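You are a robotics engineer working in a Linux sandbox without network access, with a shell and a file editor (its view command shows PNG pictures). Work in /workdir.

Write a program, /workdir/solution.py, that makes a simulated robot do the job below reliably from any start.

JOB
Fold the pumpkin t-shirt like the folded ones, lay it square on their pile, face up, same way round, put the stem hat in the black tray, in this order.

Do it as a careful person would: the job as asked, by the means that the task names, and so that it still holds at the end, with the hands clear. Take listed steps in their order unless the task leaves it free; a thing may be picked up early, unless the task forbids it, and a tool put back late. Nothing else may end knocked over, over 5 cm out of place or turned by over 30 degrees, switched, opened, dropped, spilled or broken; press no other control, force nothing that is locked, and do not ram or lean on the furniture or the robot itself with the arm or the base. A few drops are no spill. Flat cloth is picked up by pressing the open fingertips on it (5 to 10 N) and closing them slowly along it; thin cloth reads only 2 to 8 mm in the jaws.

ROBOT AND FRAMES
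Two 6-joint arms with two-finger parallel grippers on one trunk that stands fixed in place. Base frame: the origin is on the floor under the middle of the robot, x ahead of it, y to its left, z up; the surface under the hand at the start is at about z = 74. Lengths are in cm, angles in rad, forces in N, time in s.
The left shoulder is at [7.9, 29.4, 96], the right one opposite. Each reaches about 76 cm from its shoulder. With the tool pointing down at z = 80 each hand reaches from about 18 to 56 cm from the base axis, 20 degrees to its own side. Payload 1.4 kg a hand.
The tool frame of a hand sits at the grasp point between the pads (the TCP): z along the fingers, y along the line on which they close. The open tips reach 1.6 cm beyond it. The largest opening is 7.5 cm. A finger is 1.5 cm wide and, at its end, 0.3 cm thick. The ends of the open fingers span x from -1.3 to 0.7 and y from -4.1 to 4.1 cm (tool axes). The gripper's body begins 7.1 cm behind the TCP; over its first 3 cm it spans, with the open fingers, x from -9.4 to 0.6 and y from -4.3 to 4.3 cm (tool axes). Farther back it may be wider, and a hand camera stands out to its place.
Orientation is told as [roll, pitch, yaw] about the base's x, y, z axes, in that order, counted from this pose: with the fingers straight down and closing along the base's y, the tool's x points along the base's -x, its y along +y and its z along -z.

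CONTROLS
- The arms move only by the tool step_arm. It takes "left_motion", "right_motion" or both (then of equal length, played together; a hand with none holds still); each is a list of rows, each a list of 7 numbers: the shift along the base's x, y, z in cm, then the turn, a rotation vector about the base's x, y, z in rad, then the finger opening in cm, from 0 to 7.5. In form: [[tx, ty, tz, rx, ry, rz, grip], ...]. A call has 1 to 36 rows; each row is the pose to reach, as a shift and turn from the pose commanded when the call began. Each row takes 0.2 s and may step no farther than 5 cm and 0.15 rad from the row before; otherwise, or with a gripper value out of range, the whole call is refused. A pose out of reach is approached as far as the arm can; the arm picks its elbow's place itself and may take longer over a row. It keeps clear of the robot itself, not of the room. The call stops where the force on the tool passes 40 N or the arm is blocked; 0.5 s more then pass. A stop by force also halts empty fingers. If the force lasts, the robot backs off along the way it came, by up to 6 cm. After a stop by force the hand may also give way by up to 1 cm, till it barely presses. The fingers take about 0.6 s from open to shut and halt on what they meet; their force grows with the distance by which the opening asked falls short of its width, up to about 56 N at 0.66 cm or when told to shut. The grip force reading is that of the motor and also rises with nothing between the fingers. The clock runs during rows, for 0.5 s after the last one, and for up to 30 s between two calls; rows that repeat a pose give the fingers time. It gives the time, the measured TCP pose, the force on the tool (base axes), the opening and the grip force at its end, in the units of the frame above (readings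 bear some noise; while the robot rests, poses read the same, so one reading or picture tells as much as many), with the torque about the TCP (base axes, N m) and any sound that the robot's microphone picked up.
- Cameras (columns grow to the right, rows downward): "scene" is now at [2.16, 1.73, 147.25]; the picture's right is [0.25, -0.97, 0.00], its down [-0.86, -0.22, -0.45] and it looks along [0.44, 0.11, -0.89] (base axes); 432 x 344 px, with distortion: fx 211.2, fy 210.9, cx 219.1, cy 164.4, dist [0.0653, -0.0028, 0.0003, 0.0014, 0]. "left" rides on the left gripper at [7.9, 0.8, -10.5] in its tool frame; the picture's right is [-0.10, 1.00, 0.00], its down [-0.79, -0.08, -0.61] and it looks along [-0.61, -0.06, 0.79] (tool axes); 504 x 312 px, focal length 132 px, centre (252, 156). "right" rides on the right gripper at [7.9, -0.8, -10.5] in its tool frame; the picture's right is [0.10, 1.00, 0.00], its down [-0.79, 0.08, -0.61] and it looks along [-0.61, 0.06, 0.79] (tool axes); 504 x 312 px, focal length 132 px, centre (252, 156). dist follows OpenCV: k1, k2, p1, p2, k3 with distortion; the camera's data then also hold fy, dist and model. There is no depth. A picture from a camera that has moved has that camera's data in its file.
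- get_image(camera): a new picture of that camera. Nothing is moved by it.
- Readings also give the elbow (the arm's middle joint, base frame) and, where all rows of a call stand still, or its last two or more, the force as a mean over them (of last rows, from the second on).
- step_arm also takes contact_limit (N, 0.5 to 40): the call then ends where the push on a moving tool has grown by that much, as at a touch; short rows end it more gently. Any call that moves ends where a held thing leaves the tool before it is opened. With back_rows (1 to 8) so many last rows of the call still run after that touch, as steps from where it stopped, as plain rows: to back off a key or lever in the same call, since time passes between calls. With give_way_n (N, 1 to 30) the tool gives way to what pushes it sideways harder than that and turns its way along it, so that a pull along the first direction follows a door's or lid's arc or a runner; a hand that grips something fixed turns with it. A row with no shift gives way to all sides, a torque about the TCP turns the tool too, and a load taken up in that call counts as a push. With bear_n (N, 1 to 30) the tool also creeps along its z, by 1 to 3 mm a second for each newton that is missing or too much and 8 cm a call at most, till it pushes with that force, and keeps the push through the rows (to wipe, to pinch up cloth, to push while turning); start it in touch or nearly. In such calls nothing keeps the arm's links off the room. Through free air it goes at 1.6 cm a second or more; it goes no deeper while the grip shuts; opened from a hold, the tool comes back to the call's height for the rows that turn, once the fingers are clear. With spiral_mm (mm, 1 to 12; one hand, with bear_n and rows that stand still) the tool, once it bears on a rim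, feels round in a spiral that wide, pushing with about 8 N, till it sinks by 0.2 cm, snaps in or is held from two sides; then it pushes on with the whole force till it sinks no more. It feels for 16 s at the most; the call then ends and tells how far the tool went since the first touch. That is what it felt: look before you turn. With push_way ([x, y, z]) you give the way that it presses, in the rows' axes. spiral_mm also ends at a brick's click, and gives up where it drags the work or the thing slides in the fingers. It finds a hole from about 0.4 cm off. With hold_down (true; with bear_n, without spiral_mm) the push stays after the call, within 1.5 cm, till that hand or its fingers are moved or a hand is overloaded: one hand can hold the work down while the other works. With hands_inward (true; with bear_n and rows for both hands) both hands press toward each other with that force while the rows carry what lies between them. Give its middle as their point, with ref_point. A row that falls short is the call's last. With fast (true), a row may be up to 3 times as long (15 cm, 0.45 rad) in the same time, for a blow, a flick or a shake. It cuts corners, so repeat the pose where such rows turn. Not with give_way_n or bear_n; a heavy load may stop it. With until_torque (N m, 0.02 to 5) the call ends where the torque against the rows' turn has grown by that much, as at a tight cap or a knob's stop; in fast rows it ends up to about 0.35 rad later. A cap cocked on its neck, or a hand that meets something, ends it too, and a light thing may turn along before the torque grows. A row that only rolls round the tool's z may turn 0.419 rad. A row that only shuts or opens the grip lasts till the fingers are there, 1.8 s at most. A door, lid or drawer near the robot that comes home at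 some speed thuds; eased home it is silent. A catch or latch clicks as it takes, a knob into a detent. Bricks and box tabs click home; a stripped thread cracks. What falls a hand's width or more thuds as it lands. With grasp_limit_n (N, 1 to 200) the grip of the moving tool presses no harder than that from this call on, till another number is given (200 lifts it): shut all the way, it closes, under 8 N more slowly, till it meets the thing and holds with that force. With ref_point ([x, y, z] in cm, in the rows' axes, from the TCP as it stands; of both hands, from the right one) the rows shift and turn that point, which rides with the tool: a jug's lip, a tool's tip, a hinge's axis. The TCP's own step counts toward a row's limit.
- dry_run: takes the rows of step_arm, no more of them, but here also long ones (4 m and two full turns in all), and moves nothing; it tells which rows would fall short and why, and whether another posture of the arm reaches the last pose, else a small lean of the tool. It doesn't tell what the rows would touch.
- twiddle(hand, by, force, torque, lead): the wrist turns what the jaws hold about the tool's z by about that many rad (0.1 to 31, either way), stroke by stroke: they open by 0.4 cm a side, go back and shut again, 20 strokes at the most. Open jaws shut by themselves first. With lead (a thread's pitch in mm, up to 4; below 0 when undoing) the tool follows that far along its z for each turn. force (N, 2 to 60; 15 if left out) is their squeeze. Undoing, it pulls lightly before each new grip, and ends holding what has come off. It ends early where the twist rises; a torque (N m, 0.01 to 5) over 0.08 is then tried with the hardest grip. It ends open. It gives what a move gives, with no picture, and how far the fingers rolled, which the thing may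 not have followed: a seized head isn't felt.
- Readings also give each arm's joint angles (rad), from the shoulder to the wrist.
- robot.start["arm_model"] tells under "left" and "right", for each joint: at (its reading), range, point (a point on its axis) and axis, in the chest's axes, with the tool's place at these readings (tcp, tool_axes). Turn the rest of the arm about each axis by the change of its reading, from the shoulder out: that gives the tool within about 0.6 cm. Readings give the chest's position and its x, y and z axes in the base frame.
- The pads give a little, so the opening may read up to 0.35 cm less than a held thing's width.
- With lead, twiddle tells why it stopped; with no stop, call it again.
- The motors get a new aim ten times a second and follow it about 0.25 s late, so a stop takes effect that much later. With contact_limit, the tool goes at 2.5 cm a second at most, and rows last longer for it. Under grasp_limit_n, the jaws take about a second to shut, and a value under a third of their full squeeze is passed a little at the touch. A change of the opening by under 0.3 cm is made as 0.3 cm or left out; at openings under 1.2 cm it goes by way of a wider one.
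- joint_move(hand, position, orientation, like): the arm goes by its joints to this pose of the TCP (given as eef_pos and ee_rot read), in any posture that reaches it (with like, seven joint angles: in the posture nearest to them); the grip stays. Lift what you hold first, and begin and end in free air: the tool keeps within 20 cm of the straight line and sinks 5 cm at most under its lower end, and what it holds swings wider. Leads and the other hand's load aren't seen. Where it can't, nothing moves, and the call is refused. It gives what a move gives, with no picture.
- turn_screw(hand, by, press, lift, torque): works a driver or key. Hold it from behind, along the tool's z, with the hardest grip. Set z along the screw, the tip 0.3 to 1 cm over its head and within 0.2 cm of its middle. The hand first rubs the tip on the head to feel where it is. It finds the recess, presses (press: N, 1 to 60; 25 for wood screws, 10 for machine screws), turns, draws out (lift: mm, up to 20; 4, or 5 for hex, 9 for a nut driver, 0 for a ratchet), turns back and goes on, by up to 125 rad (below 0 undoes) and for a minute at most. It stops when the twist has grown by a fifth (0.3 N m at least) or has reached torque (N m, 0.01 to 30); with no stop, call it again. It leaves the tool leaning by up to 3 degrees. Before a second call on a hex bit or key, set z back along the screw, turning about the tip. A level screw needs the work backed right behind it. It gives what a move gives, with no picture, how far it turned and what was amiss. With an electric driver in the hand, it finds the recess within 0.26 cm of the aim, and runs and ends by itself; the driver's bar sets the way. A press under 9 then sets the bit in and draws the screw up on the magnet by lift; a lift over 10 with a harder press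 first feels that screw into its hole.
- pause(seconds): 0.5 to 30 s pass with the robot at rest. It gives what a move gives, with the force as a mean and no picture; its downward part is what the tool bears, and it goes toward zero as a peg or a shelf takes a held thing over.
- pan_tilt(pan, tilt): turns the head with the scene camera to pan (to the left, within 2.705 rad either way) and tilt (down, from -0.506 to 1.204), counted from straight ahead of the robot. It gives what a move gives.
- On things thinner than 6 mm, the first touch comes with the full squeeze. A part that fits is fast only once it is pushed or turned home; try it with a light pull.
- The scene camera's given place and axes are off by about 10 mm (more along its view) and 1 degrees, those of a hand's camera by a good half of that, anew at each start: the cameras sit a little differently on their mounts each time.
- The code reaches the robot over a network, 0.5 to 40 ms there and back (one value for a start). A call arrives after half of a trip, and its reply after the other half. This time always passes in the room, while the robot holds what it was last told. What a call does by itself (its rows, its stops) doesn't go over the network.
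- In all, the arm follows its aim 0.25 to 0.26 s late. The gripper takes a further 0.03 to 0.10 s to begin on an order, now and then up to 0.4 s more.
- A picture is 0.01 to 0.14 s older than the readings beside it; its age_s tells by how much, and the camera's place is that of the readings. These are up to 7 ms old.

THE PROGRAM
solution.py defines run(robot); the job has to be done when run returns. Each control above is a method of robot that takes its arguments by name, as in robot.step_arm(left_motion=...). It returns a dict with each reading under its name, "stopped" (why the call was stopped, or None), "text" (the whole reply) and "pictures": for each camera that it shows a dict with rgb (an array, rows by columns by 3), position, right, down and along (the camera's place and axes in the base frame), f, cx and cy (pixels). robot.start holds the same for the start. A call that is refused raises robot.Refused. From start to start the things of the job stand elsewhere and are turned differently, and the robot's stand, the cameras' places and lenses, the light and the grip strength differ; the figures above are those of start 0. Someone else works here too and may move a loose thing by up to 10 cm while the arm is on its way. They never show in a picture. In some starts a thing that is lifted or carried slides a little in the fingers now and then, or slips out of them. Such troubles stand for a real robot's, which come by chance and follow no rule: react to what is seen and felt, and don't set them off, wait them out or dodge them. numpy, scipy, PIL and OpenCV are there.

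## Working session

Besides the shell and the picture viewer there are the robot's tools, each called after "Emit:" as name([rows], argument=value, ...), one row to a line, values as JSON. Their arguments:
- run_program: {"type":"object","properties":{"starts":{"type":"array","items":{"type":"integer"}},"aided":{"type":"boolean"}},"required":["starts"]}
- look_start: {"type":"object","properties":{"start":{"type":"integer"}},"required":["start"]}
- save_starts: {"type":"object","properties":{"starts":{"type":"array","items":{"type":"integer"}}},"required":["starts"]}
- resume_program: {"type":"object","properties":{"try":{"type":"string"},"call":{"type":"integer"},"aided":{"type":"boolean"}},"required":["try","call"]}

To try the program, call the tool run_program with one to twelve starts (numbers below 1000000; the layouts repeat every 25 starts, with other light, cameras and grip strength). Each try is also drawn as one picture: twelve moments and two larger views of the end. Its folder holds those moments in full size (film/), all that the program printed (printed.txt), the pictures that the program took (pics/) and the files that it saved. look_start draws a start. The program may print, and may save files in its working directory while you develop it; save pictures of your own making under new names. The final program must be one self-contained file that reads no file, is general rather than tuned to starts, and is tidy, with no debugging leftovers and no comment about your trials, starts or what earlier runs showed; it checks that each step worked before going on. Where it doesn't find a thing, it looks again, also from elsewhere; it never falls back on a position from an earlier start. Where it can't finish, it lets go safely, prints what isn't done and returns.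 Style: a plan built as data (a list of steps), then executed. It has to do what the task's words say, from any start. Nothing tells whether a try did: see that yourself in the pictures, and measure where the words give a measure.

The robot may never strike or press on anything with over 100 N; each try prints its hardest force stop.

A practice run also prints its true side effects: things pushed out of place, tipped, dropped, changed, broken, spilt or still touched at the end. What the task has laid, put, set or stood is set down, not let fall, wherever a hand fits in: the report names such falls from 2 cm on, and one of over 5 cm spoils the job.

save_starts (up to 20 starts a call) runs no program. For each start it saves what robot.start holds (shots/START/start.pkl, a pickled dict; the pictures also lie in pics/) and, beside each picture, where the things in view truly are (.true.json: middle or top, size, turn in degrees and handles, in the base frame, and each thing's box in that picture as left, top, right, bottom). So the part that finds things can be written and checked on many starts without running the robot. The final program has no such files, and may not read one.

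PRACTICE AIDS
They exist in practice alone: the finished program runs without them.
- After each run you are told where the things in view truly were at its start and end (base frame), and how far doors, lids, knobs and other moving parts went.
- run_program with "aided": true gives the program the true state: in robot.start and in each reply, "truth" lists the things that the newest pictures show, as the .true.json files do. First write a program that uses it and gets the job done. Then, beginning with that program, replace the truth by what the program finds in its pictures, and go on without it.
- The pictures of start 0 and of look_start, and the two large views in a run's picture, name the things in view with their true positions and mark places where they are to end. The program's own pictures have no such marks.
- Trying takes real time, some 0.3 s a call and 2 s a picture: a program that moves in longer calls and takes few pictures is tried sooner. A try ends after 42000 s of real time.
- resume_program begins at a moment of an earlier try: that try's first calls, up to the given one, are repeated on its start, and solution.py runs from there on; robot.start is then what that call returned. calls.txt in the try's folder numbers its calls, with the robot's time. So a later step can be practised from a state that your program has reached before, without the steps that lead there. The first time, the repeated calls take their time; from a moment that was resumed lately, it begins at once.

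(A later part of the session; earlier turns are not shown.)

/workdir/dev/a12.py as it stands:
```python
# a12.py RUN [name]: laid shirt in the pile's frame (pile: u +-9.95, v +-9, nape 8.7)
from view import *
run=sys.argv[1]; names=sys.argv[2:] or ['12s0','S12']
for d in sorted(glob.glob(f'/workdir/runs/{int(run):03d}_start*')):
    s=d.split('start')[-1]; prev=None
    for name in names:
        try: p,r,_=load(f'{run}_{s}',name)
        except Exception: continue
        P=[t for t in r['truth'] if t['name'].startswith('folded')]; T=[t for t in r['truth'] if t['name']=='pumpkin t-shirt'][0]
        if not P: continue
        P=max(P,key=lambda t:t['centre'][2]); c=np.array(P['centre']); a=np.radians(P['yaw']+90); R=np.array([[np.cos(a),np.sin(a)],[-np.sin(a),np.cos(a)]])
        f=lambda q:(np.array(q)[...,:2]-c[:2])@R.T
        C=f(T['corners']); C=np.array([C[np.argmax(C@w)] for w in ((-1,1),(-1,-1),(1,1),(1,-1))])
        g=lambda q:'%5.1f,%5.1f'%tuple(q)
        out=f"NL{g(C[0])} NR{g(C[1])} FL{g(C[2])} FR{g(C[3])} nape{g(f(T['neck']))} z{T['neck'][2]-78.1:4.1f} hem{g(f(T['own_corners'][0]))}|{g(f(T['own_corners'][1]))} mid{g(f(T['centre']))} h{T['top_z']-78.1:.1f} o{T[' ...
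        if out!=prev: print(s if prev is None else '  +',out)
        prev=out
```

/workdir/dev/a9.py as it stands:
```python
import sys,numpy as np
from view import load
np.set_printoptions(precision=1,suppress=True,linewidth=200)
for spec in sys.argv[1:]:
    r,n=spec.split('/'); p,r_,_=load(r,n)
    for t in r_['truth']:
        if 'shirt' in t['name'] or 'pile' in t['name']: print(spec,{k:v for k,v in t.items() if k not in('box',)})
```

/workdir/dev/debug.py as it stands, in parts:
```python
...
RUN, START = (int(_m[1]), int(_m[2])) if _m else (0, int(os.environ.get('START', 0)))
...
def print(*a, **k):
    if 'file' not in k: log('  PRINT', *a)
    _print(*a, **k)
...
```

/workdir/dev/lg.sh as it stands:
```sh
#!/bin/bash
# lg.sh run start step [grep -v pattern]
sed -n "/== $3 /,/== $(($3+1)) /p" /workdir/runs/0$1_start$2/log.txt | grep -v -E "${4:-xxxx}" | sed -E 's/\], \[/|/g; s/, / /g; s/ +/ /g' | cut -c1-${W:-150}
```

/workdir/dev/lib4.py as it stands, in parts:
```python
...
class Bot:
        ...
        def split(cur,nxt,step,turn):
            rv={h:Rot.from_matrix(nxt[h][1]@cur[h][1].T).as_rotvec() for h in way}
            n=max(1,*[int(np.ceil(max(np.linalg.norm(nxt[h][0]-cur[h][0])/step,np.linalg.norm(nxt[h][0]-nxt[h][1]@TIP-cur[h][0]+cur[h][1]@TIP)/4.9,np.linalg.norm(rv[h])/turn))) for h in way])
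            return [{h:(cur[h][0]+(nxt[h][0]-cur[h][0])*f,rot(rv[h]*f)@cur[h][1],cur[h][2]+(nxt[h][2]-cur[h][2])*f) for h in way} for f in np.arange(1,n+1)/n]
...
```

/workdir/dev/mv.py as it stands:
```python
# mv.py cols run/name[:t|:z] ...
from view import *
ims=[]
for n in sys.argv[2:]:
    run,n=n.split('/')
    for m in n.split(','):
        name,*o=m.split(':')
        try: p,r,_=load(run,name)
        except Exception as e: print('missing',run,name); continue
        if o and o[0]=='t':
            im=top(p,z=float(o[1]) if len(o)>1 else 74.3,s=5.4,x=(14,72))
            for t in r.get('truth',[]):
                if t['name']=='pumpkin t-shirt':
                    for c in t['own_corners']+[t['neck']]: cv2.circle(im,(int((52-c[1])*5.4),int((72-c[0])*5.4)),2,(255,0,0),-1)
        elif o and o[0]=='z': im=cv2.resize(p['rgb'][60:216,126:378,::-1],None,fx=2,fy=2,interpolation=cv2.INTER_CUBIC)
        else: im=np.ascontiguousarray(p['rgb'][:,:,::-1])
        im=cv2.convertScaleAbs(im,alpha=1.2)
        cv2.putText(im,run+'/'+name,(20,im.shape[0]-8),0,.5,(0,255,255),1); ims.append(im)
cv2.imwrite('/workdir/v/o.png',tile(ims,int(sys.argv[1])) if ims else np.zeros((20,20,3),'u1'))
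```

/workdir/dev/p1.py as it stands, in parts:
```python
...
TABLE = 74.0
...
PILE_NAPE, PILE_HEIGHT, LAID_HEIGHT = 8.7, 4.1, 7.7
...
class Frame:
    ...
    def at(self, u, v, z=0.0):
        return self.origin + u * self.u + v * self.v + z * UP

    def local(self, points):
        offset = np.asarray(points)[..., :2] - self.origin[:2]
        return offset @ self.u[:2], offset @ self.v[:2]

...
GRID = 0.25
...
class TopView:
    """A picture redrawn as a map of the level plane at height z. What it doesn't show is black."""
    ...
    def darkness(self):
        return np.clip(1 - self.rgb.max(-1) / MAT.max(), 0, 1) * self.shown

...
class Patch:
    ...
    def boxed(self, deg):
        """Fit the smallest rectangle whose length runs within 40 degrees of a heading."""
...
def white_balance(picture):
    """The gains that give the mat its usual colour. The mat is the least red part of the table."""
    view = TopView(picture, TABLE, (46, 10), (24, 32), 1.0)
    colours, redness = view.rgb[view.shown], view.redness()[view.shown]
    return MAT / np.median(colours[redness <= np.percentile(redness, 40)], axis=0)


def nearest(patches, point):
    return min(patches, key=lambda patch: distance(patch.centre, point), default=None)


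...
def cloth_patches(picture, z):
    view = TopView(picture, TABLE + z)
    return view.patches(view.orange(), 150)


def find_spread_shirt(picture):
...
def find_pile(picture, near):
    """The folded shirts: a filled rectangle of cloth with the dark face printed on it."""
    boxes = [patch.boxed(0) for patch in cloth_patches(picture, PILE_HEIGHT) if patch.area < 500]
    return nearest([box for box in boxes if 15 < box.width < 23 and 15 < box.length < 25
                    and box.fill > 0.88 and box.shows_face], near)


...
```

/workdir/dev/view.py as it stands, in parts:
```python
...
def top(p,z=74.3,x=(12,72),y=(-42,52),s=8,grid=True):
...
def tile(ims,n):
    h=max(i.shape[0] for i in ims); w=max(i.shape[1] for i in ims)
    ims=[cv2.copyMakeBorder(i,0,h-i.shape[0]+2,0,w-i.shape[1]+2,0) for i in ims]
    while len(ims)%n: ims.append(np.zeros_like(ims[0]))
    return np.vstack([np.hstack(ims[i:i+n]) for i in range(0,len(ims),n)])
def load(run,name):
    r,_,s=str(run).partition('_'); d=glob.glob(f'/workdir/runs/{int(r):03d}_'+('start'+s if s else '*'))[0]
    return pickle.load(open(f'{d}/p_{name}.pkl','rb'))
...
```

View /workdir/v/o.png

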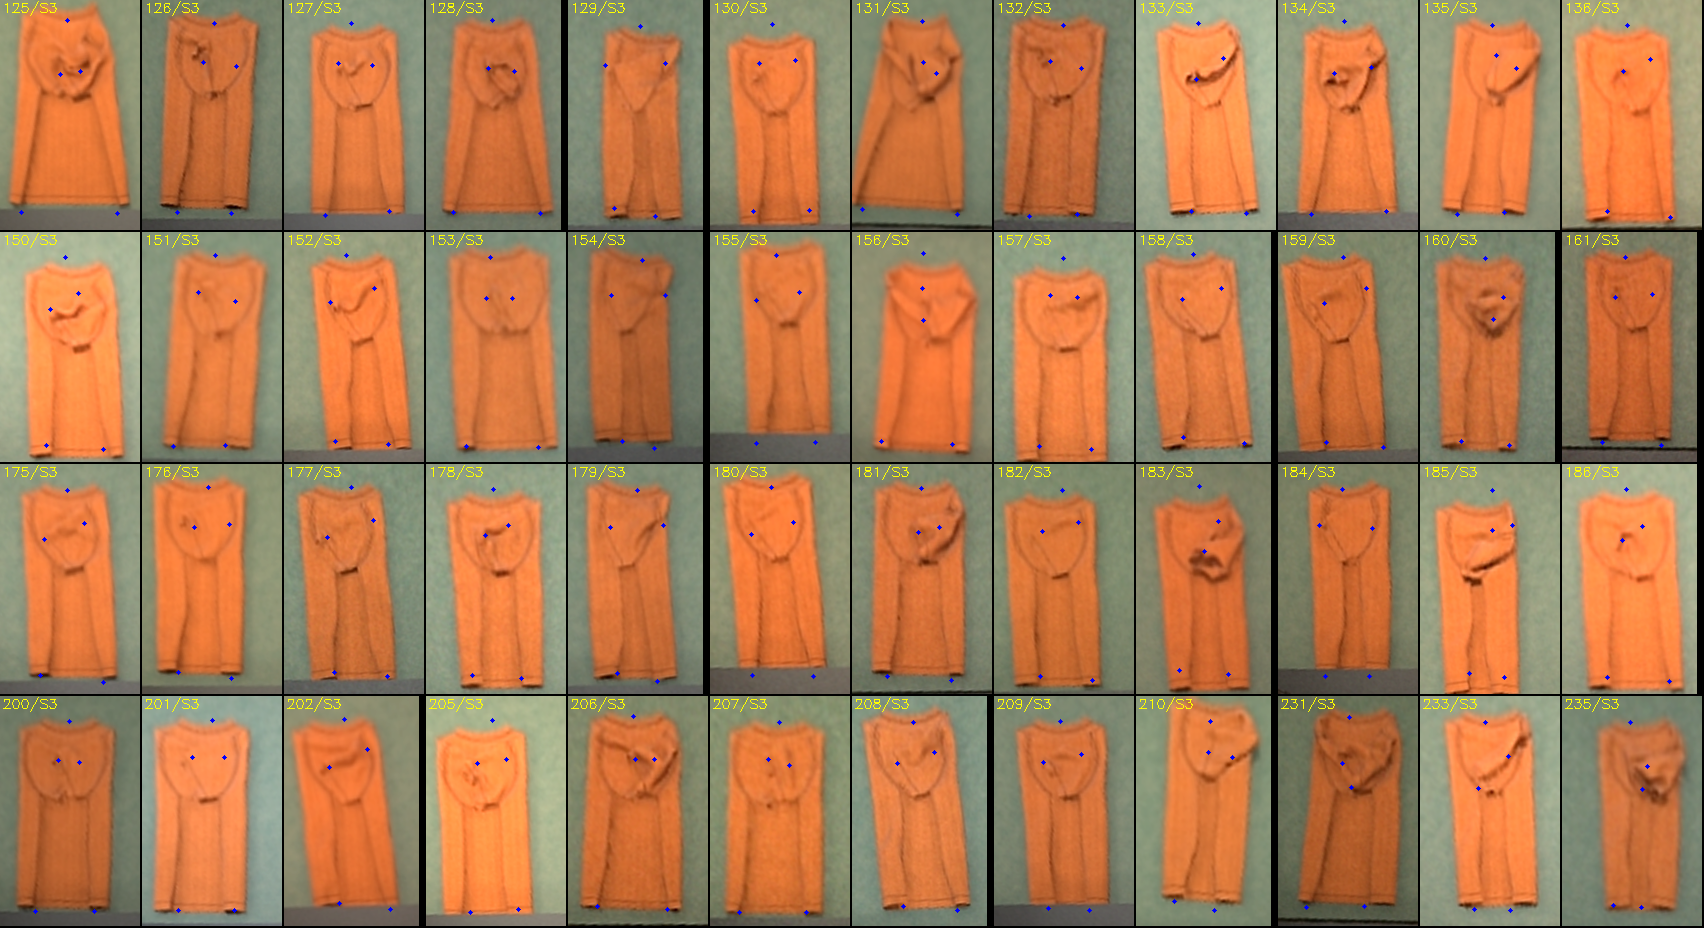

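```bash
cd /workdir/dev
sed -n 288,330p p2.py; W=170 ./lg.sh 29 179 3 "rise|park"; W=170 ./lg.sh 29 178 3 "rise|park"; cat > a18.py <<'EOF'
# a18.py RUN..: width of the band near the hem in the scene pictures
import sys,glob,re,pickle,numpy as np
exec(open('p1.py').read())
from view import load
for run in sys.argv[1:]:
  for d in sorted(glob.glob(f'/workdir/runs/{int(run):03d}_start*')):
    s=d.split('start')[1]; out=f'{run}/{s}'; f=None
    for n in ('S0','S2','S3'):
        try: p,r,_=load(f'{run}_{s}',n)
        except Exception: continue
        if f is None: g=white_balance(p)
        q={**p,'rgb':(p['rgb']*g).astype('f4')}
        if f is None: f=find_spread_shirt(q)[0]
        b=nearest(cloth_patches(q,.5),f.at(15,0)); u,v=f.local(b.points)
        w=lambda a,c:np.sum((u>a)&(u<c))*GRID**2/(c-a)
        out+=f' | {n} {w(3,10):.1f} {w(13,20):.1f} {w(28,35):.1f}'
    print(out)
EOF
python3 a18.py 28 29 30; grep -n "slide\|pull" e8.py | head
```

```text
    def see_shirt(self):
        """Find the shirt again, whichever of its sides are folded in by now."""
        def finder(picture):
            patch = nearest(cloth_patches(picture, 0.5), self.shirt.at(20, 0))
            if patch is None or patch.area < 450:
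                return None
            frame, share = max((fit_outline(picture, patch, shirt_outline(folded), self.shirt)
                                for folded in ((), (1,), (1, -1))), key=lambda fit: fit[1])
            return (frame, patch) if share > 0.4 else None

        self.shirt, self.cloth = self.eyes.find("shirt", finder)

    def see_packet(self):
        def finder(picture):
            patches = [patch for patch in cloth_patches(picture, 1.3)
                       if distance(patch.centre, self.pile.centre) > 12]
            patch = nearest(patches, self.cloth.centre)
            return patch and patch.boxed(20)

        self.cloth = self.eyes.find("shirt", finder)

    def outermost(self, side, first=-5, last=45):
        """The point (u, v) of the shirt's edge that lies farthest to one side, in a stretch of u."""
        u, v = self.shirt.local(self.cloth.outline)
        index = np.argmax(np.where((first < u) & (u < last), side * v, -99))
        return u[index], v[index]


def survey(job):
    job.shirt, job.cloth = job.eyes.find("shirt", find_spread_shirt)
    job.pile = job.eyes.find("pile", lambda picture: find_pile(picture, job.cloth.centre))


def calibrate(job):
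    """Over the bright shirt the dark finger tips show where each hand's camera sits."""
    spots = {hand: job.shirt.at(11, 9 * side, 7) for hand, side in SIDES.items()}
    job.arms.come({hand: Pose(tip, least_lean(hand, tip, 0), 5.5) for hand, tip in spots.items()})
    for hand in SIDES:
        error = mount_error(job.eyes.picture(hand), job.arms.pose(hand))
        if error is not None:
            job.eyes.mount[hand] = error


== 3 fold the right side in (call 27) bias [-1.7 -0.8]
28 pic 3s0 [[20.1 -5.2 74.2|20.8 13.6 74.6|50.9 5.0 75.2|50.9 -12.2 74.2]] [57.9 11.1 74.2] 76.5
29 [40] come r[48.6 -11.6 82.4][0 -1 2] F[-2 0 0] o5.51/0 
30 pic 3r0 [[20.1 -5.2 74.2|20.8 13.6 74.6|50.9 5.0 75.2|50.9 -12.2 74.2]] [57.9 11.1 74.2] 76.5
 > match [-3. -2.] q0.96 at [ 45.89 -13.86]
31 [41] land_on_edges r[45.7 -13.2 77.1][0 0 2] F[1 0 0] o5.51/0 
32 pic 3r1 [[20.1 -5.2 74.2|20.8 13.6 74.6|50.9 5.0 75.2|50.9 -12.2 74.2]] [57.9 11.1 74.2] 76.5
 > match [2.9 1. ] q0.97 at [ 48.79 -12.86]
33 [42] land_on_edges r[50. -11.9 78. ][1 -3 2] F[1 1 2] o3.69/0 
34 [44] press r[49.6 -12.1 75.2][0 -1 2] F[-1 0 1] o3.69/0 
35 [46] press r[49.6 -12.1 74.1][1 -2 2] F[-1 0 5] o3.69/0 
36 pic 3r2 [[20.1 -5.2 74.2|20.8 13.6 74.6|50.9 5.0 75.2|50.9 -12.2 74.1]] [57.9 11.1 74.2] 76.5
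 > match [ 0.7 -0.3] q0.98 at [ 49.49 -13.16]
37 [48] pinch_up r[49.8 -10.8 74.2][1 -2 2] F[0 -1 6] o0.29/53 
38 [49] lift r[50.4 -10.6 76.1][0 -2 2] F[2 1 0] o0.29/53 
39 [53] swing r[48.9 9.4 79.8][18 -20 -1] F[-1 1 0] o0.29/53 
40 pic 3r3 [[19.6 5.1 75.1|21.2 13.2 74.6|50.8 3.9 75.1|49.5 9.9 81.8]] [57.7 9.1 74.2] 82.0
41 [55] release r[47.6 12. 83.9][20 -21 -2] F[2 1 0] o2.47/0 
42 pic 3r4 [[19.6 5.1 75.0|21.2 13.2 74.6|50.8 3.9 75.1|50.3 14.5 75.7]] [57.7 9.1 74.2] 77.2
45 pic 3s1 [[19.6 5.1 75.0|21.2 13.2 74.6|50.8 3.9 75.1|50.3 14.5 75.7]] [57.7 9.1 74.2] 77.2
 > after: True shirt [20.04 10.09] 1.9 out [19.01 8.52] [ 4.17 -8.74]
== 4 pull the hem clear of the robot (call 45) bias [-1.7 -0.8]
== 3 fold the right side in (call 26) bias [1.1 1.1]
27 pic 3s0 [[23.9 -5.6 74.2|24.2 14.5 74.6|54.4 7.8 75.9|54.5 -12.4 74.2]] [61.7 10.8 74.2] 76.5
28 [38] come r[53.8 -10.6 83.2][1 -13 3] F[-4 -2 -1] o5.52/0 
29 pic 3r0 [[23.9 -5.6 74.2|24.2 14.5 74.6|54.4 7.8 75.9|54.5 -12.4 74.2]] [61.7 10.8 74.2] 76.5
 > match [2.7 0.4] q0.97 at [ 56.15 -10.83]
30 [39] land_on_edges r[55.7 -10.1 78.2][2 -14 3] F[-1 0 0] o5.52/0 
31 pic 3r1 [[23.9 -5.6 74.2|24.2 14.5 74.6|54.4 7.8 75.9|54.5 -12.4 74.2]] [61.7 10.8 74.2] 76.5
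 > match [-2.8 -1. ] q0.98 at [ 53.35 -11.83]
32 [40] land_on_edges r[53.4 -11.4 75.5][0 -11 3] F[3 1 1] o3.72/0 
33 [42] press r[53.5 -11.4 74.6][0 -11 3] F[2 1 6] o3.72/0 
34 pic 3r2 [[23.9 -5.6 74.2|24.2 14.5 74.6|54.4 7.8 75.9|54.7 -12.4 74.2]] [61.7 10.8 74.2] 76.5
 > match [-0.1 -0.2] q0.95 at [ 53.25 -12.03]
35 [45] pinch_up r[53.8 -9.9 74.5][0 -12 3] F[2 0 5] o0.22/58 
36 [46] lift r[54.1 -9.7 77.6][0 -12 3] F[-3 -2 0] o0.22/58 
37 [49] swing r[52.7 10.5 79.2][23 -26 -3] F[1 1 0] o0.2/58 
38 pic 3r3 [[24.1 3.9 74.8|24.8 13.8 74.6|54.6 6.6 75.4|54.3 9.0 78.6]] [61.9 9.6 74.2] 78.6
39 [52] release r[50.4 12.4 82.9][23 -27 -3] F[2 2 -1] o2.44/0 
40 pic 3r4 [[24.1 3.9 74.8|24.8 13.8 74.6|54.7 6.6 75.5|52.8 11.2 77.1]] [61.9 9.6 74.2] 77.3
43 pic 3s1 [[24.1 3.9 74.8|24.8 13.8 74.6|54.7 6.6 75.5|52.8 11.2 77.1]] [61.9 9.6 74.2] 77.3
 > after: True shirt [22.26 7.77] 2.8 out [32.75 9.37] [36.83 -9.35]
== 4 pull the hem clear of the robot (call 43) bias [1.1 1.1]
28/150 | S0 30.3 30.2 42.1 | S2 24.1 24.4 31.6 | S3 19.0 18.7 18.2
28/151 | S0 30.2 30.2 42.2 | S2 25.0 24.6 30.6 | S3 18.1 18.1 18.2
28/152 | S0 30.3 30.3 42.4 | S2 22.4 23.0 30.3 | S3 17.0 17.3 16.9
28/153 | S0 31.4 31.3 44.7 | S2 25.0 25.3 32.2 | S3 20.4 20.5 20.0
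28/154 | S0 30.1 30.3 42.2 | S2 22.8 23.2 29.8 | S3 16.0 16.1 16.0
28/155 | S0 30.0 30.1 41.3 | S2 23.5 23.7 30.3 | S3 16.8 16.9 17.3
28/156 | S0 29.7 29.6 41.0 | S2 24.4 24.1 29.9 | S3 19.3 18.8 18.2
28/157 | S0 30.4 30.5 42.5 | S2 24.1 24.5 31.3 | S3 18.5 18.8 18.9
28/158 | S0 30.5 30.5 42.4 | S2 22.8 23.4 30.1 | S3 18.4 18.5 18.3
28/159 | S0 31.3 31.3 43.3 | S2 23.2 23.9 31.2 | S3 17.7 18.1 18.2
28/160 | S0 30.3 30.4 42.4 | S2 22.3 22.9 30.2 | S3 15.6 16.3 17.4
28/161 | S0 29.3 29.2 40.5 | S2 22.5 22.6 29.2 | S3 16.8 17.0 17.3
29/175 | S0 29.8 29.8 41.9 | S2 23.0 23.3 30.7 | S3 17.7 17.6 17.5
29/176 | S0 30.3 30.5 42.5 | S2 23.6 23.6 30.6 | S3 17.4 17.6 18.2
29/177 | S0 30.5 30.5 42.6 | S2 22.7 23.4 30.6 | S3 17.3 17.3 17.1
29/178 | S0 30.6 30.5 42.5 | S2 22.9 23.5 30.9 | S3 16.9 17.6 18.5
29/179 | S0 30.8 30.8 43.0 | S2 23.1 23.7 30.4 | S3 16.8 16.7 16.2
29/180 | S0 30.1 30.2 42.2 | S2 23.3 23.6 30.7 | S3 17.7 17.6 17.7
29/181 | S0 29.7 29.9 41.2 | S2 24.1 24.0 30.5 | S3 18.8 18.5 18.1
29/182 | S0 29.8 30.0 41.9 | S2 23.1 23.6 30.7 | S3 17.6 18.0 18.2
29/183 | S0 30.1 30.2 41.9 | S2 22.8 23.2 30.0 | S3 16.5 16.6 17.4
29/184 | S0 29.3 29.4 41.3 | S2 22.8 22.8 29.4 | S3 15.2 15.8 16.1
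29/185 | S0 30.8 30.5 42.6 | S2 22.8 23.6 30.7 | S3 15.2 15.5 15.9
29/186 | S0 30.8 30.8 42.8 | S2 23.9 24.5 31.5 | S3 19.2 19.5 19.1
30/200 | S0 29.4 29.3 41.0 | S2 24.7 24.5 30.7 | S3 18.8 18.8 19.0
30/201 | S0 30.2 30.2 42.2 | S2 25.2 24.8 31.6 | S3 18.5 18.3 18.7
30/202 | S0 29.6 29.6 41.3 | S2 21.7 22.5 30.0 | S3 17.3 17.3 17.2
30/205 | S0 30.0 29.9 41.8 | S2 24.8 24.5 30.8 | S3 18.1 17.7 18.0
30/206 | S0 30.3 30.3 42.2 | S2 25.0 24.7 30.6 | S3 20.2 19.8 18.6
30/207 | S0 29.6 29.7 41.7 | S2 25.4 25.0 31.0 | S3 19.7 19.5 19.0
30/208 | S0 30.8 30.8 43.4 | S2 23.1 23.8 31.5 | S3 17.8 18.0 18.0
30/209 | S0 29.6 29.6 41.5 | S2 22.6 23.0 30.3 | S3 16.2 16.6 17.8
30/210 | S0 31.0 31.1 44.0 | S2 23.2 23.8 30.6 | S3 16.3 16.8 17.4
30/231 | S0 30.3 30.3 42.3 | S2 25.8 25.1 31.0 | S3 19.6 18.9 17.9
30/233 | S0 29.9 29.9 41.8 | S2 22.8 23.2 30.4 | S3 16.2 16.4 17.0
30/235 | S0 29.4 29.3 40.4 | S2 21.8 22.4 29.3 | S3 14.8 15.8 16.9
2:def pull_out(b,S,x=25):
6:    b.go('slide',{'left':[(b.cmd['left'][0]+S.u*d,R,7.4)]},step=1,bear_n=3,push_way=[0,0,-1])
41:        aside(b,'right'); pull_out(b,S); look(b,'P'); S=F(b)
```

```bash
cd /workdir/dev; sed -n 1,10p e8.py; ls ../runs/012_*/p_P.pkl ../runs/011_*/p_P.pkl 2>/dev/null; python3 mv.py 4 $(for d in $(ls ../runs/012_*/p_P.pkl); do s=$(echo $d | sed 's/.*start\([0-9]*\).*/\1/'); echo 12_$s/P:t; done)
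```

```text
def F(b,*use): return fit_frame(b.shirt,use or (0,1,2,3,4))
def pull_out(b,S,x=25):
    d=x-S.o[0]; p=S(32.5,0,1.5); R=reaching('left',p+S.u*d,S.deg,toward=-S.u,slack=2.5)
    b.go('over',{'left':[(p+UP*5,R,7.4),(p,R,7.4)]})
    b.rows({'left':[(*b.cmd['left'],7.4)]*6},'press',bear_n=3,push_way=[0,0,-1])
    b.go('slide',{'left':[(b.cmd['left'][0]+S.u*d,R,7.4)]},step=1,bear_n=3,push_way=[0,0,-1])
    b.go('up',{'left':[(b.cmd['left'][0]+UP*3,R,7.4),(b.cmd['left'][0]+UP*5-R[:,2]*4,R,7.4)]}); resync(b,'left')
def tip_grip(S,s,h):
    edge=S(30.1,s*22.7); yaw=S.deg
    if s<0 and h=='left' and edge[1]<2: yaw-=27; edge=S(29.8,s*22.6)
../runs/012_start4/p_P.pkl
../runs/012_start5/p_P.pkl
```

View /workdir/v/o.png

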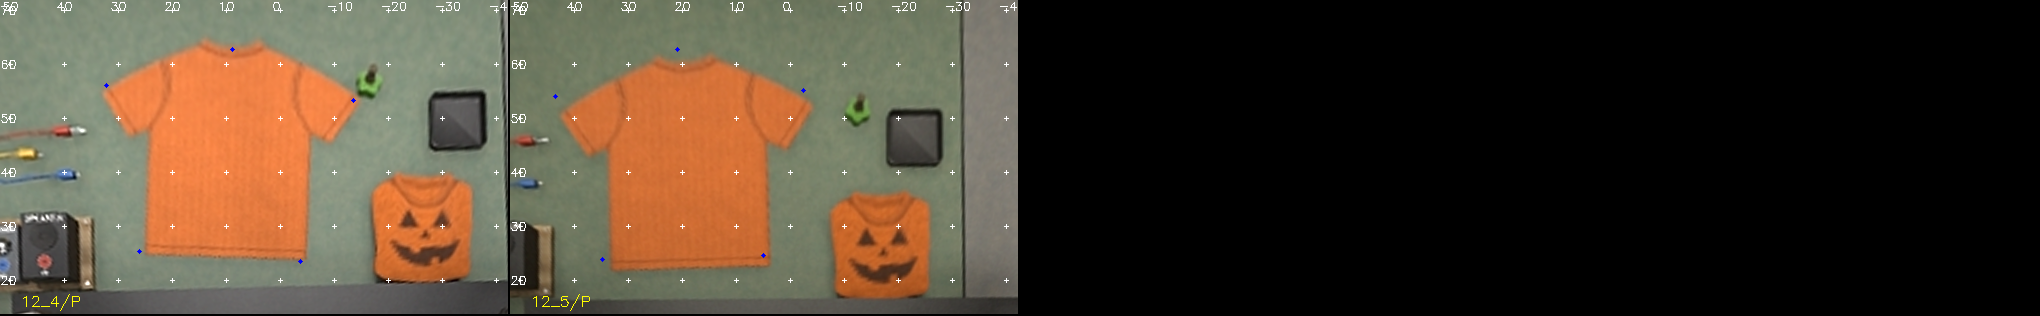

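```bash
cd /workdir/dev; python3 - <<'EOF'
from view import *
a=load('30_210','S0')[0]; b=load('30_206','1l0')[0]; c=load('30_210','6l1')[0]; d=load('30_206','6r1')[0]
A=cv2.resize(a['rgb'][:,:,::-1],None,fx=2.2,fy=2.2,interpolation=cv2.INTER_CUBIC)
cv2.imwrite('/workdir/v/o.png',tile([A,top(a,74,x=(8,72),y=(-42,52),s=10)],2))
EOF
python3 a9.py 30_210/S0 | head -30; ls ../runs/030_start210/film | head -20
```

```text
30_210/S0 {'name': 'pumpkin t-shirt', 'centre': [47.3, 14.7, 74.2], 'corners': [[27.4, 30.5, 74.2], [26.2, 0.4, 74.2], [56.5, -8.7, 74.3], [58.2, 37.3, 74.3]], 'top_z': 74.8, 'own_corners': [[26.2, 0.4, 74.2], [27.4, 30.5, 74.2], [58.2, 37.3, 74.3], [56.5, -8.7, 74.3]], 'lies_open': 1.0, 'neck': [65.3, 14.0, 74.2]}
30_210/S0 {'name': 'folded pumpkin t-shirt', 'centre': [32.7, -19.5, 77.0], 'size': [18.0, 19.9, 2.0], 'yaw': -89.0, 'tilt': 0, 'foot_top_z': [76.0, 78.1]}
30_210/S0 {'name': 'folded pumpkin t-shirt', 'centre': [33.4, -20.2, 75.0], 'size': [18.0, 19.9, 2.0], 'yaw': -92.0, 'tilt': 0, 'foot_top_z': [73.7, 76.2]}
00_0s.png
01_11s.png
02_32s.png
03_47s.png
04_70s.png
05_88s.png
06_106s.png
07_121s.png
08_151s.png
09_181s.png
10_199s.png
11_213s.png
```

View /workdir/v/o.png

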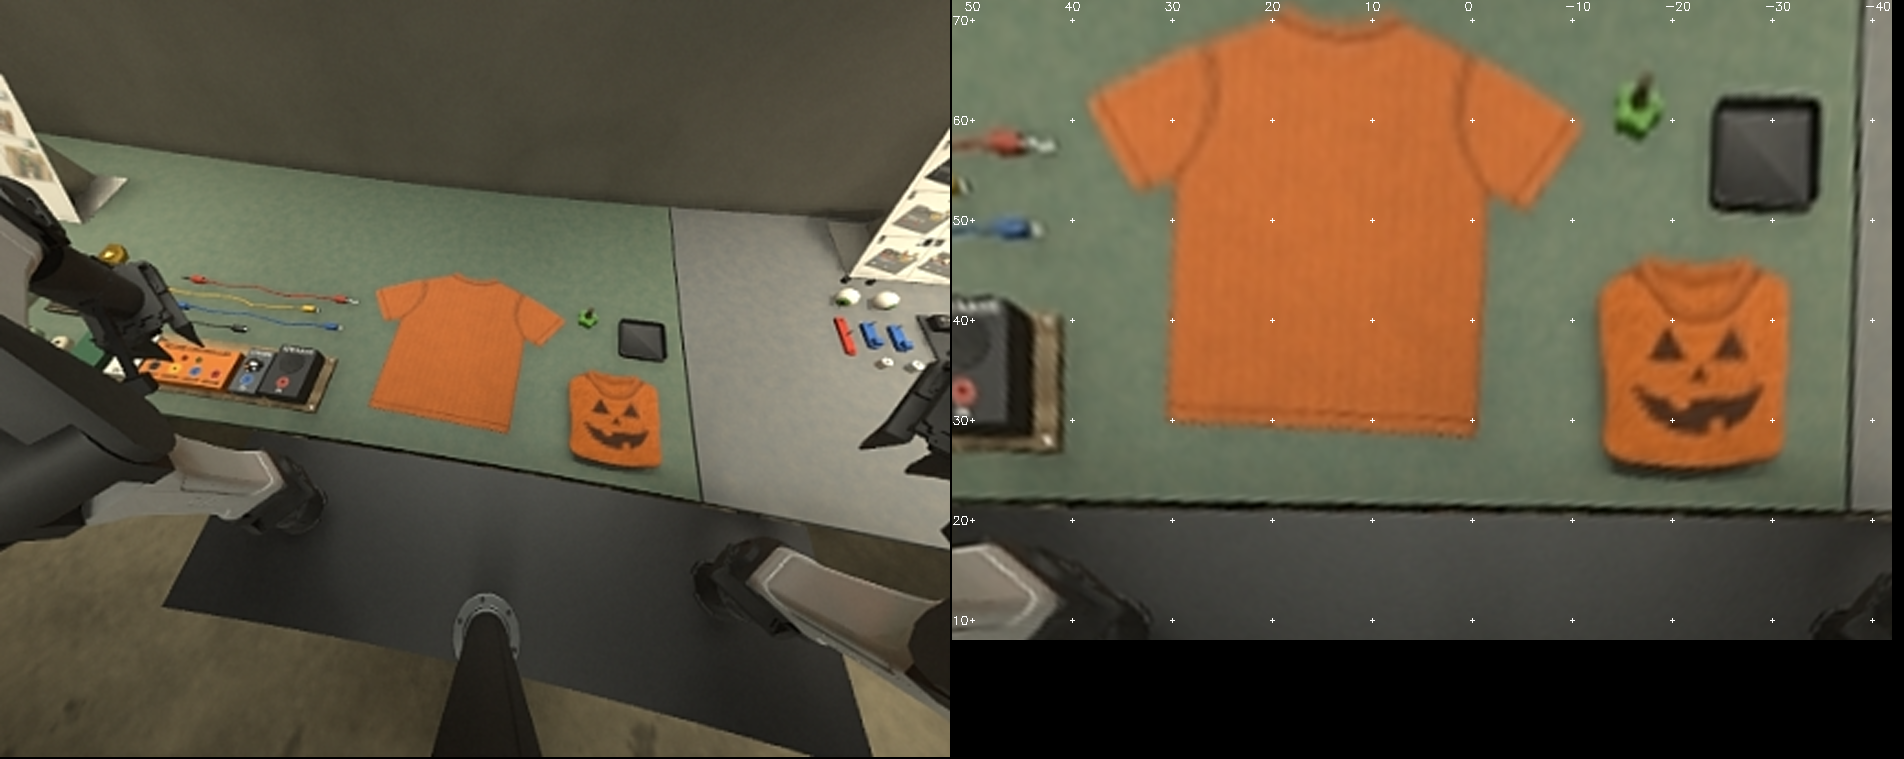

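View /workdir/runs/030_start210/film.png

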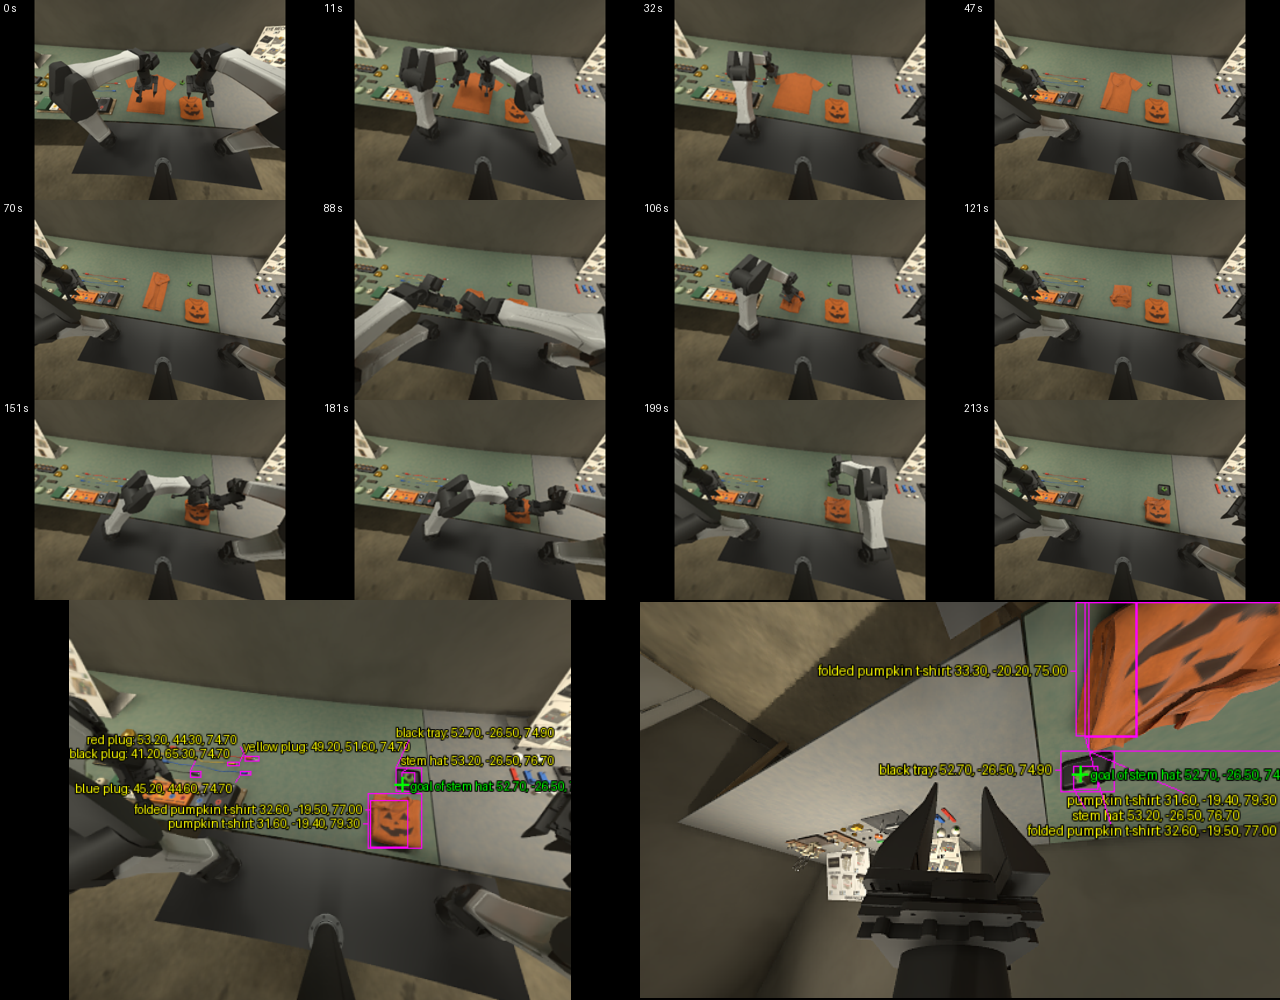

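```bash
cd /workdir/dev; python3 - <<'EOF'
from view import *
ims=[]
for n in ('12s0','S12'):
  for s in (200,201,205,207,206,208):
    p,r,_=load(f'30_{s}',n); P=[t for t in load(f'30_{s}','S0')[1]['truth'] if t['name'].startswith('folded')][0]['centre']
    im=top(p,80.5,x=(P[0]-14,P[0]+16),y=(P[1]-14,P[1]+14),s=11,grid=False); cv2.putText(im,f'{s}/{n}',(4,14),0,.5,(0,255,255),1); ims.append(im)
cv2.imwrite('/workdir/v/o.png',tile(ims,6))
EOF
grep -h "match_face" ../runs/030_start20[01578]/log.txt ../runs/030_start206/log.txt
```

```text
  > match_face shift [0.56 2.02] turn -4.0 q0.98
  > match_face shift [0.08 0.31] turn -2.0 q0.97
  > match_face shift [3.18 2.08] turn -10.0 q0.99
  > match_face shift [-0.71  0.24] turn 2.0 q0.97
  > match_face shift [4.5  1.86] turn -12.0 q0.90
  > match_face shift [-1.26 -0.37] turn -2.0 q0.95
  > match_face shift [4.02 2.2 ] turn 1.0 q0.97
  > match_face shift [-0.42  0.15] turn -4.0 q0.96
  > match_face shift [0.58 0.21] turn 12.0 q0.98
  > match_face shift [-0.34  0.01] turn 2.0 q0.97
  > match_face shift [-0.77 -0.27] turn -5.0 q0.97
  > match_face shift [-0.36  0.21] turn -1.0 q0.97
```

View /workdir/v/o.png

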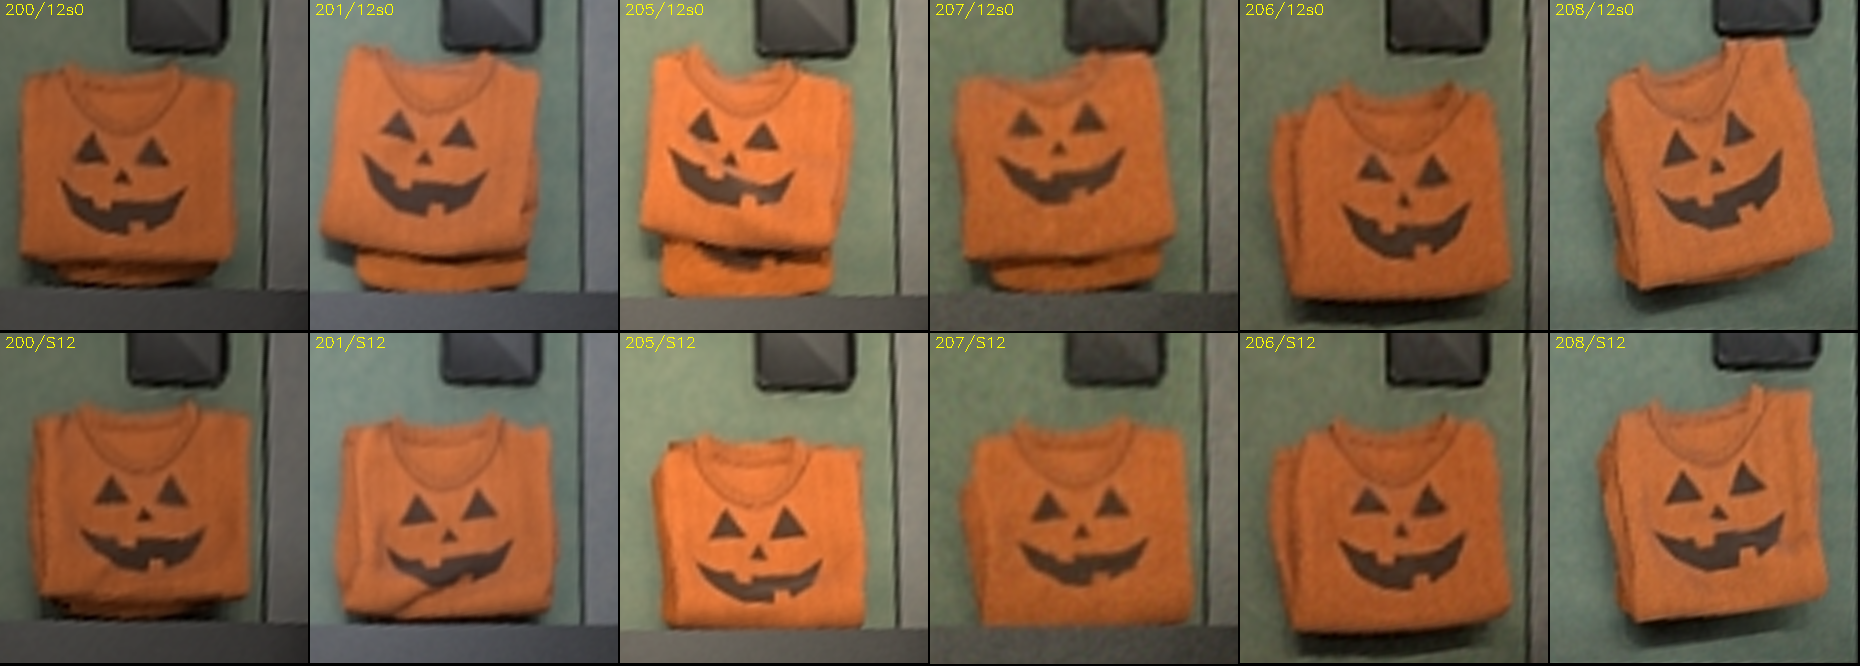

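```bash
cd /workdir/dev; grep -n "def about_outer_finger" -A8 old_p2_27.py; grep -n "def take_packet" -A24 old_p2_27.py; python3 a12.py 29 | grep -v "+ " | cut -c1-150 | awk '{print $1, $(NF-4), $(NF-3), $(NF-2)}'; python3 a12.py 28 | grep -v "+ " | awk '{print $1, $(NF-4), $(NF-3), $(NF-2)}'; cat fake.py; cat mk.sh; cat > a19.py <<'EOF'
# a19.py RUN..: size of the stack in the scene picture; room before the hem
import sys,glob,re,pickle,numpy as np
exec(open('p1.py').read())
from view import load
for run in sys.argv[1:]:
  for d in sorted(glob.glob(f'/workdir/runs/{int(run):03d}_start*')):
    s=d.split('start')[1]; out=f'{run}/{s}'
    p,r,_=load(f'{run}_{s}','S0'); g=white_balance(p); W=lambda p:{**p,'rgb':(p['rgb']*g).astype('f4')}
    f,c=find_spread_shirt(W(p)); pile=find_pile(W(p),c.centre)
    view=TopView(W(load(f'{run}_{s}','S2')[0]),TABLE,f.origin,12); u,v=f.local(view.points)
    for th in (.35,.5): out+=' room %.1f'%-np.percentile(u[(u<0)&(abs(v)<8)&(view.darkness()>th)],99.5)
    T=[t for t in r['truth'] if t['name']=='pumpkin t-shirt'][0]; out+=' true hem x %.1f'%np.mean([c[0] for c in T['own_corners'][:2]])
    for n in ('12s0','S12'):
        try: b=nearest(cloth_patches(W(load(f'{run}_{s}',n)[0]),LAID_HEIGHT),pile.centre).boxed(0)
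        except Exception: continue
        out+=f' | {n} area {b.area/pile.area:.2f} L {b.length:.1f} W {b.width:.1f} fill {b.fill:.2f}'
    print(out)
EOF
python3 a19.py 29 30
```

```text
209:def about_outer_finger(pose, inward, axes, opening, shift=0.0):
210-    """A pose turned and opened while the outer finger only moves by a shift."""
211-    def to_inner_finger(axes, opening):
212-        return axes[:, 1] * np.sign(axes[:, 1] @ inward) * opening / 2
213-
214-    return Pose(pose.tip - to_inner_finger(pose.axes, pose.grip) + to_inner_finger(axes, opening) + shift,
215-                axes, opening)
216-
217-
458:def take_packet(job):
459-    """Pinch up the shoulders, which stick out from under the hem, then take the hem into the grip."""
460-    packet, length = job.cloth.frame.shifted(job.bias), job.cloth.length
461-    outline = [(NECK_POINT[0] - u, v) for u, v in shirt_outline((1, -1))]
462-    job.pair = take_edge(job, packet.shifted(-packet.u * (length / 2 + 0.5)), outline, SHOULDER_GRIP, 5,
463-                         tilt=SHOULDER_TILT, depth=2.6, margin=1.3, push_back=1.5)
464-    widen_grip(job.arms, packet, np.clip(4.2 + 1.3 * (length - 21), 3.8, 5.6))
465-    job.pair.carry([(7, 5, 0)])
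466-    check_hold(job.arms, SIDES)
467-
468-
469-def lay_on_pile(job):
470-    """Let the packet hang from its open end, and lay it over away from the robot."""
471-    pair = job.pair
472-    pair.carry([(8.5, 11, 0), (10, 16, 0), (12, 20, -5), (12, 23, -10)])
473-    pair.frames = dict(job.pile_frames)
474-    start = max(LAY_START, PLATE_EDGE + 2.3 - pair.frame.origin[0])
475-    pair.carry([(start + 5, 23, -10), (start, 21.5, -10)])
476-    check_hold(job.arms, SIDES)
477-    pair.carry([(start + share * (LAY_END - start), z, pitch) for share, z, pitch in
478-                ((0, 20.5, -10), (0.1, 18.2, -5), (0.42, 14.3, 0), (0.75, 10, 5))], 2)
479-    pair.carry([(LAY_END - 0.8, LAY_DROP + 0.8, 8)] + [(LAY_END, LAY_DROP, 8)] * 2, 2)
480-    pair.let_fall(5)
481-
482-
175 mid -0.7, 0.5
176 mid 0.1, 1.7
177 mid -1.0, -1.3
178 mid -0.4, 0.0
179 mid -0.0, 1.4
180 mid -0.8, 0.8
181 mid -1.7, -0.1
182 mid 0.5, 1.7
183 mid -3.1, 0.6
184 mid -2.9, -1.3
185 mid -3.0, -0.0
186 mid -1.9, 0.5
150 mid -0.7, 0.0
151 mid -1.1, 0.6
152 mid 0.0, 0.0
153 mid 0.0, 0.0
154 mid -0.5, 0.2
155 mid 0.9, -0.1
157 mid -0.9, 0.3
158 mid -0.4, 0.1
159 mid -0.4, -0.1
160 mid -0.3, 1.3
161 mid 0.1, 0.8
# offline smoke test: an ideal robot that returns saved pictures
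import sys,pickle,glob,json,os,numpy as np,runpy
from scipy.spatial.transform import Rotation as Rot
from view import load
def things(n): return json.load(open(glob.glob(f'/workdir/shots/{n}/pics/*scene.true.json')[0]))['things']
def centre(n,name): return np.array([t for t in things(n) if t['name']==name][0]['centre'])*[1,1,0]
class Fake:
    class Refused(Exception): pass
    def __init__(s,n):
        s.start=pickle.load(open(f'/workdir/shots/0/start.pkl','rb')); s.s=dict(s.start); s.s['stopped']=None; s.s['text']=''; s.phase=0; s.n=n
    def step_arm(s,**kw):
        s.s=dict(s.s); n=None
        for h in ('left','right'):
            m=kw.get(h+'_motion')
            if m is None: continue
            m=np.array(m); assert len(m)<=36 and n in (None,len(m)); n=len(m)
            full=np.vstack([np.zeros(7),m]); st=np.linalg.norm(np.diff(full[:,:3],axis=0),axis=1).max(); r=Rot.from_rotvec(full[:,3:6]); tr=(r[1:]*r[:-1].inv()).magnitude().max()
            assert st<=5 and tr<=.15 and m[:,6].min()>=0 and m[:,6].max()<=7.5,(st,tr)
            s.s[h+'_eef_pos']=np.array(s.s[h+'_eef_pos'])+m[-1,:3]; s.s[h+'_ee_rot']=list((Rot.from_rotvec(m[-1,3:6])*Rot.from_euler('xyz',s.s[h+'_ee_rot'])).as_euler('xyz'))
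            s.s[h+'_opening']=round(max(.8,m[-1,6]),2)
            if 'bear_n' in kw: s.s[h+'_eef_pos'][2]=75.8
        s.s['time_s']+=.2*n+.5; return s.s
    def get_image(s,camera):
        if camera!='scene': return s.s
        p=[s.start['pictures']['scene'],None,load('15_0','B')[0],load('15_0','P')[0],load('15_0','X')[0],load('15_0','T')[0],load('19_0','Y')[0],load('19_0','Y')[0]][s.phase]
        if p is None: p=dict(s.start['pictures']['scene'])
        d=centre(s.n,'pumpkin t-shirt')-centre(0,'pumpkin t-shirt'); d[0]*=s.phase<3
        return {**s.s,'pictures':{'scene':{**p,'position':p['position']+d}}}
    def pan_tilt(s,**k): return s.s
    def pause(s,**k): return s.s
os.makedirs('/tmp/f',exist_ok=True); os.chdir('/tmp/f')
for n in sys.argv[1:]:
    os.environ['START']=n; g=runpy.run_path('/workdir/solution.py'); G=g['run'].__globals__; r=Fake(int(n)%25)
    G['match']=lambda *a,**k:(np.zeros(3),1.); G['mount_error']=lambda *a:np.zeros(3); G['white_balance']=lambda p:np.array([1.05,1.22,1.27]); ft=G['find_tray']; G['find_tray']=lambda p,*a: None if a else ft(p)
    fh=G['find_hat']; G['find_hat']=lambda p,near,close=False: near if close else (near if r.phase==7 else fh(p,near))
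    G['Pinch'].left_behind=lambda s,p:False; G['match_face']=lambda a,b:(a.frame.shifted(np.array([1.5,0,0])),.9)
    def stepper(st,phase):
        def act(job): job.bias=np.array([1.3,.5,0]); st.act(job); r.phase=phase; job.see_shirt() if phase==3 else job.see_packet() if phase==5 else 0
        return st._replace(act=act)
    P=G['PLAN']
    for i,st in enumerate(P):
        for key,ph in (('left side',1),('right side',2),('pull',3),('hem up',4),('round',5),('lay it',6),('hat',7)):
            if key in st.name: P[i]=stepper(st,ph)
        if 'left side' in st.name: P[i]=P[i]._replace(done=lambda job,d=st.done:d(job) or r.phase>=1)
    if 'D' in G: G['D'].resume=None
    g['run'](r); print(n,'t',round(r.s['time_s']))
#!/bin/bash
cd /workdir/dev
if [ "$1" = final ]; then cat p1.py p2.py > ../solution.py; else cat p1.py p2.py debug.py var.py > ../solution.py; fi
python3 -c "import ast;ast.parse(open('/workdir/solution.py').read())"; wc -l ../solution.pyTraceback (most recent call last):
  File "/workdir/dev/a19.py", line 11, in <module>
    for th in (.35,.5): out+=' room %.1f'%-np.percentile(u[(u<0)&(abs(v)<8)&(view.darkness()>th)],99.5)
                                           ~~~~~~~~~~~~~^^^^^^^^^^^^^^^^^^^^^^^^^^^^^^^^^^^^^^^^^^^^^^^
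    return _quantile_unchecked(
        a, q, axis, out, overwrite_input, method, keepdims, weights)
    return _ureduce(a,
                    func=_quantile_ureduce_func,
    ...<5 lines>...
                    overwrite_input=overwrite_input,
                    method=method)
    r = func(a, **kwargs)
    result = _quantile(arr,
                       quantiles=q,
    ...<2 lines>...
                       out=out,
                       weights=wgt)
    slices_having_nans = np.isnan(arr[-1, ...])
                                  ~~~^^^^^^^^^
IndexError: index -1 is out of bounds for axis 0 with size 0
```

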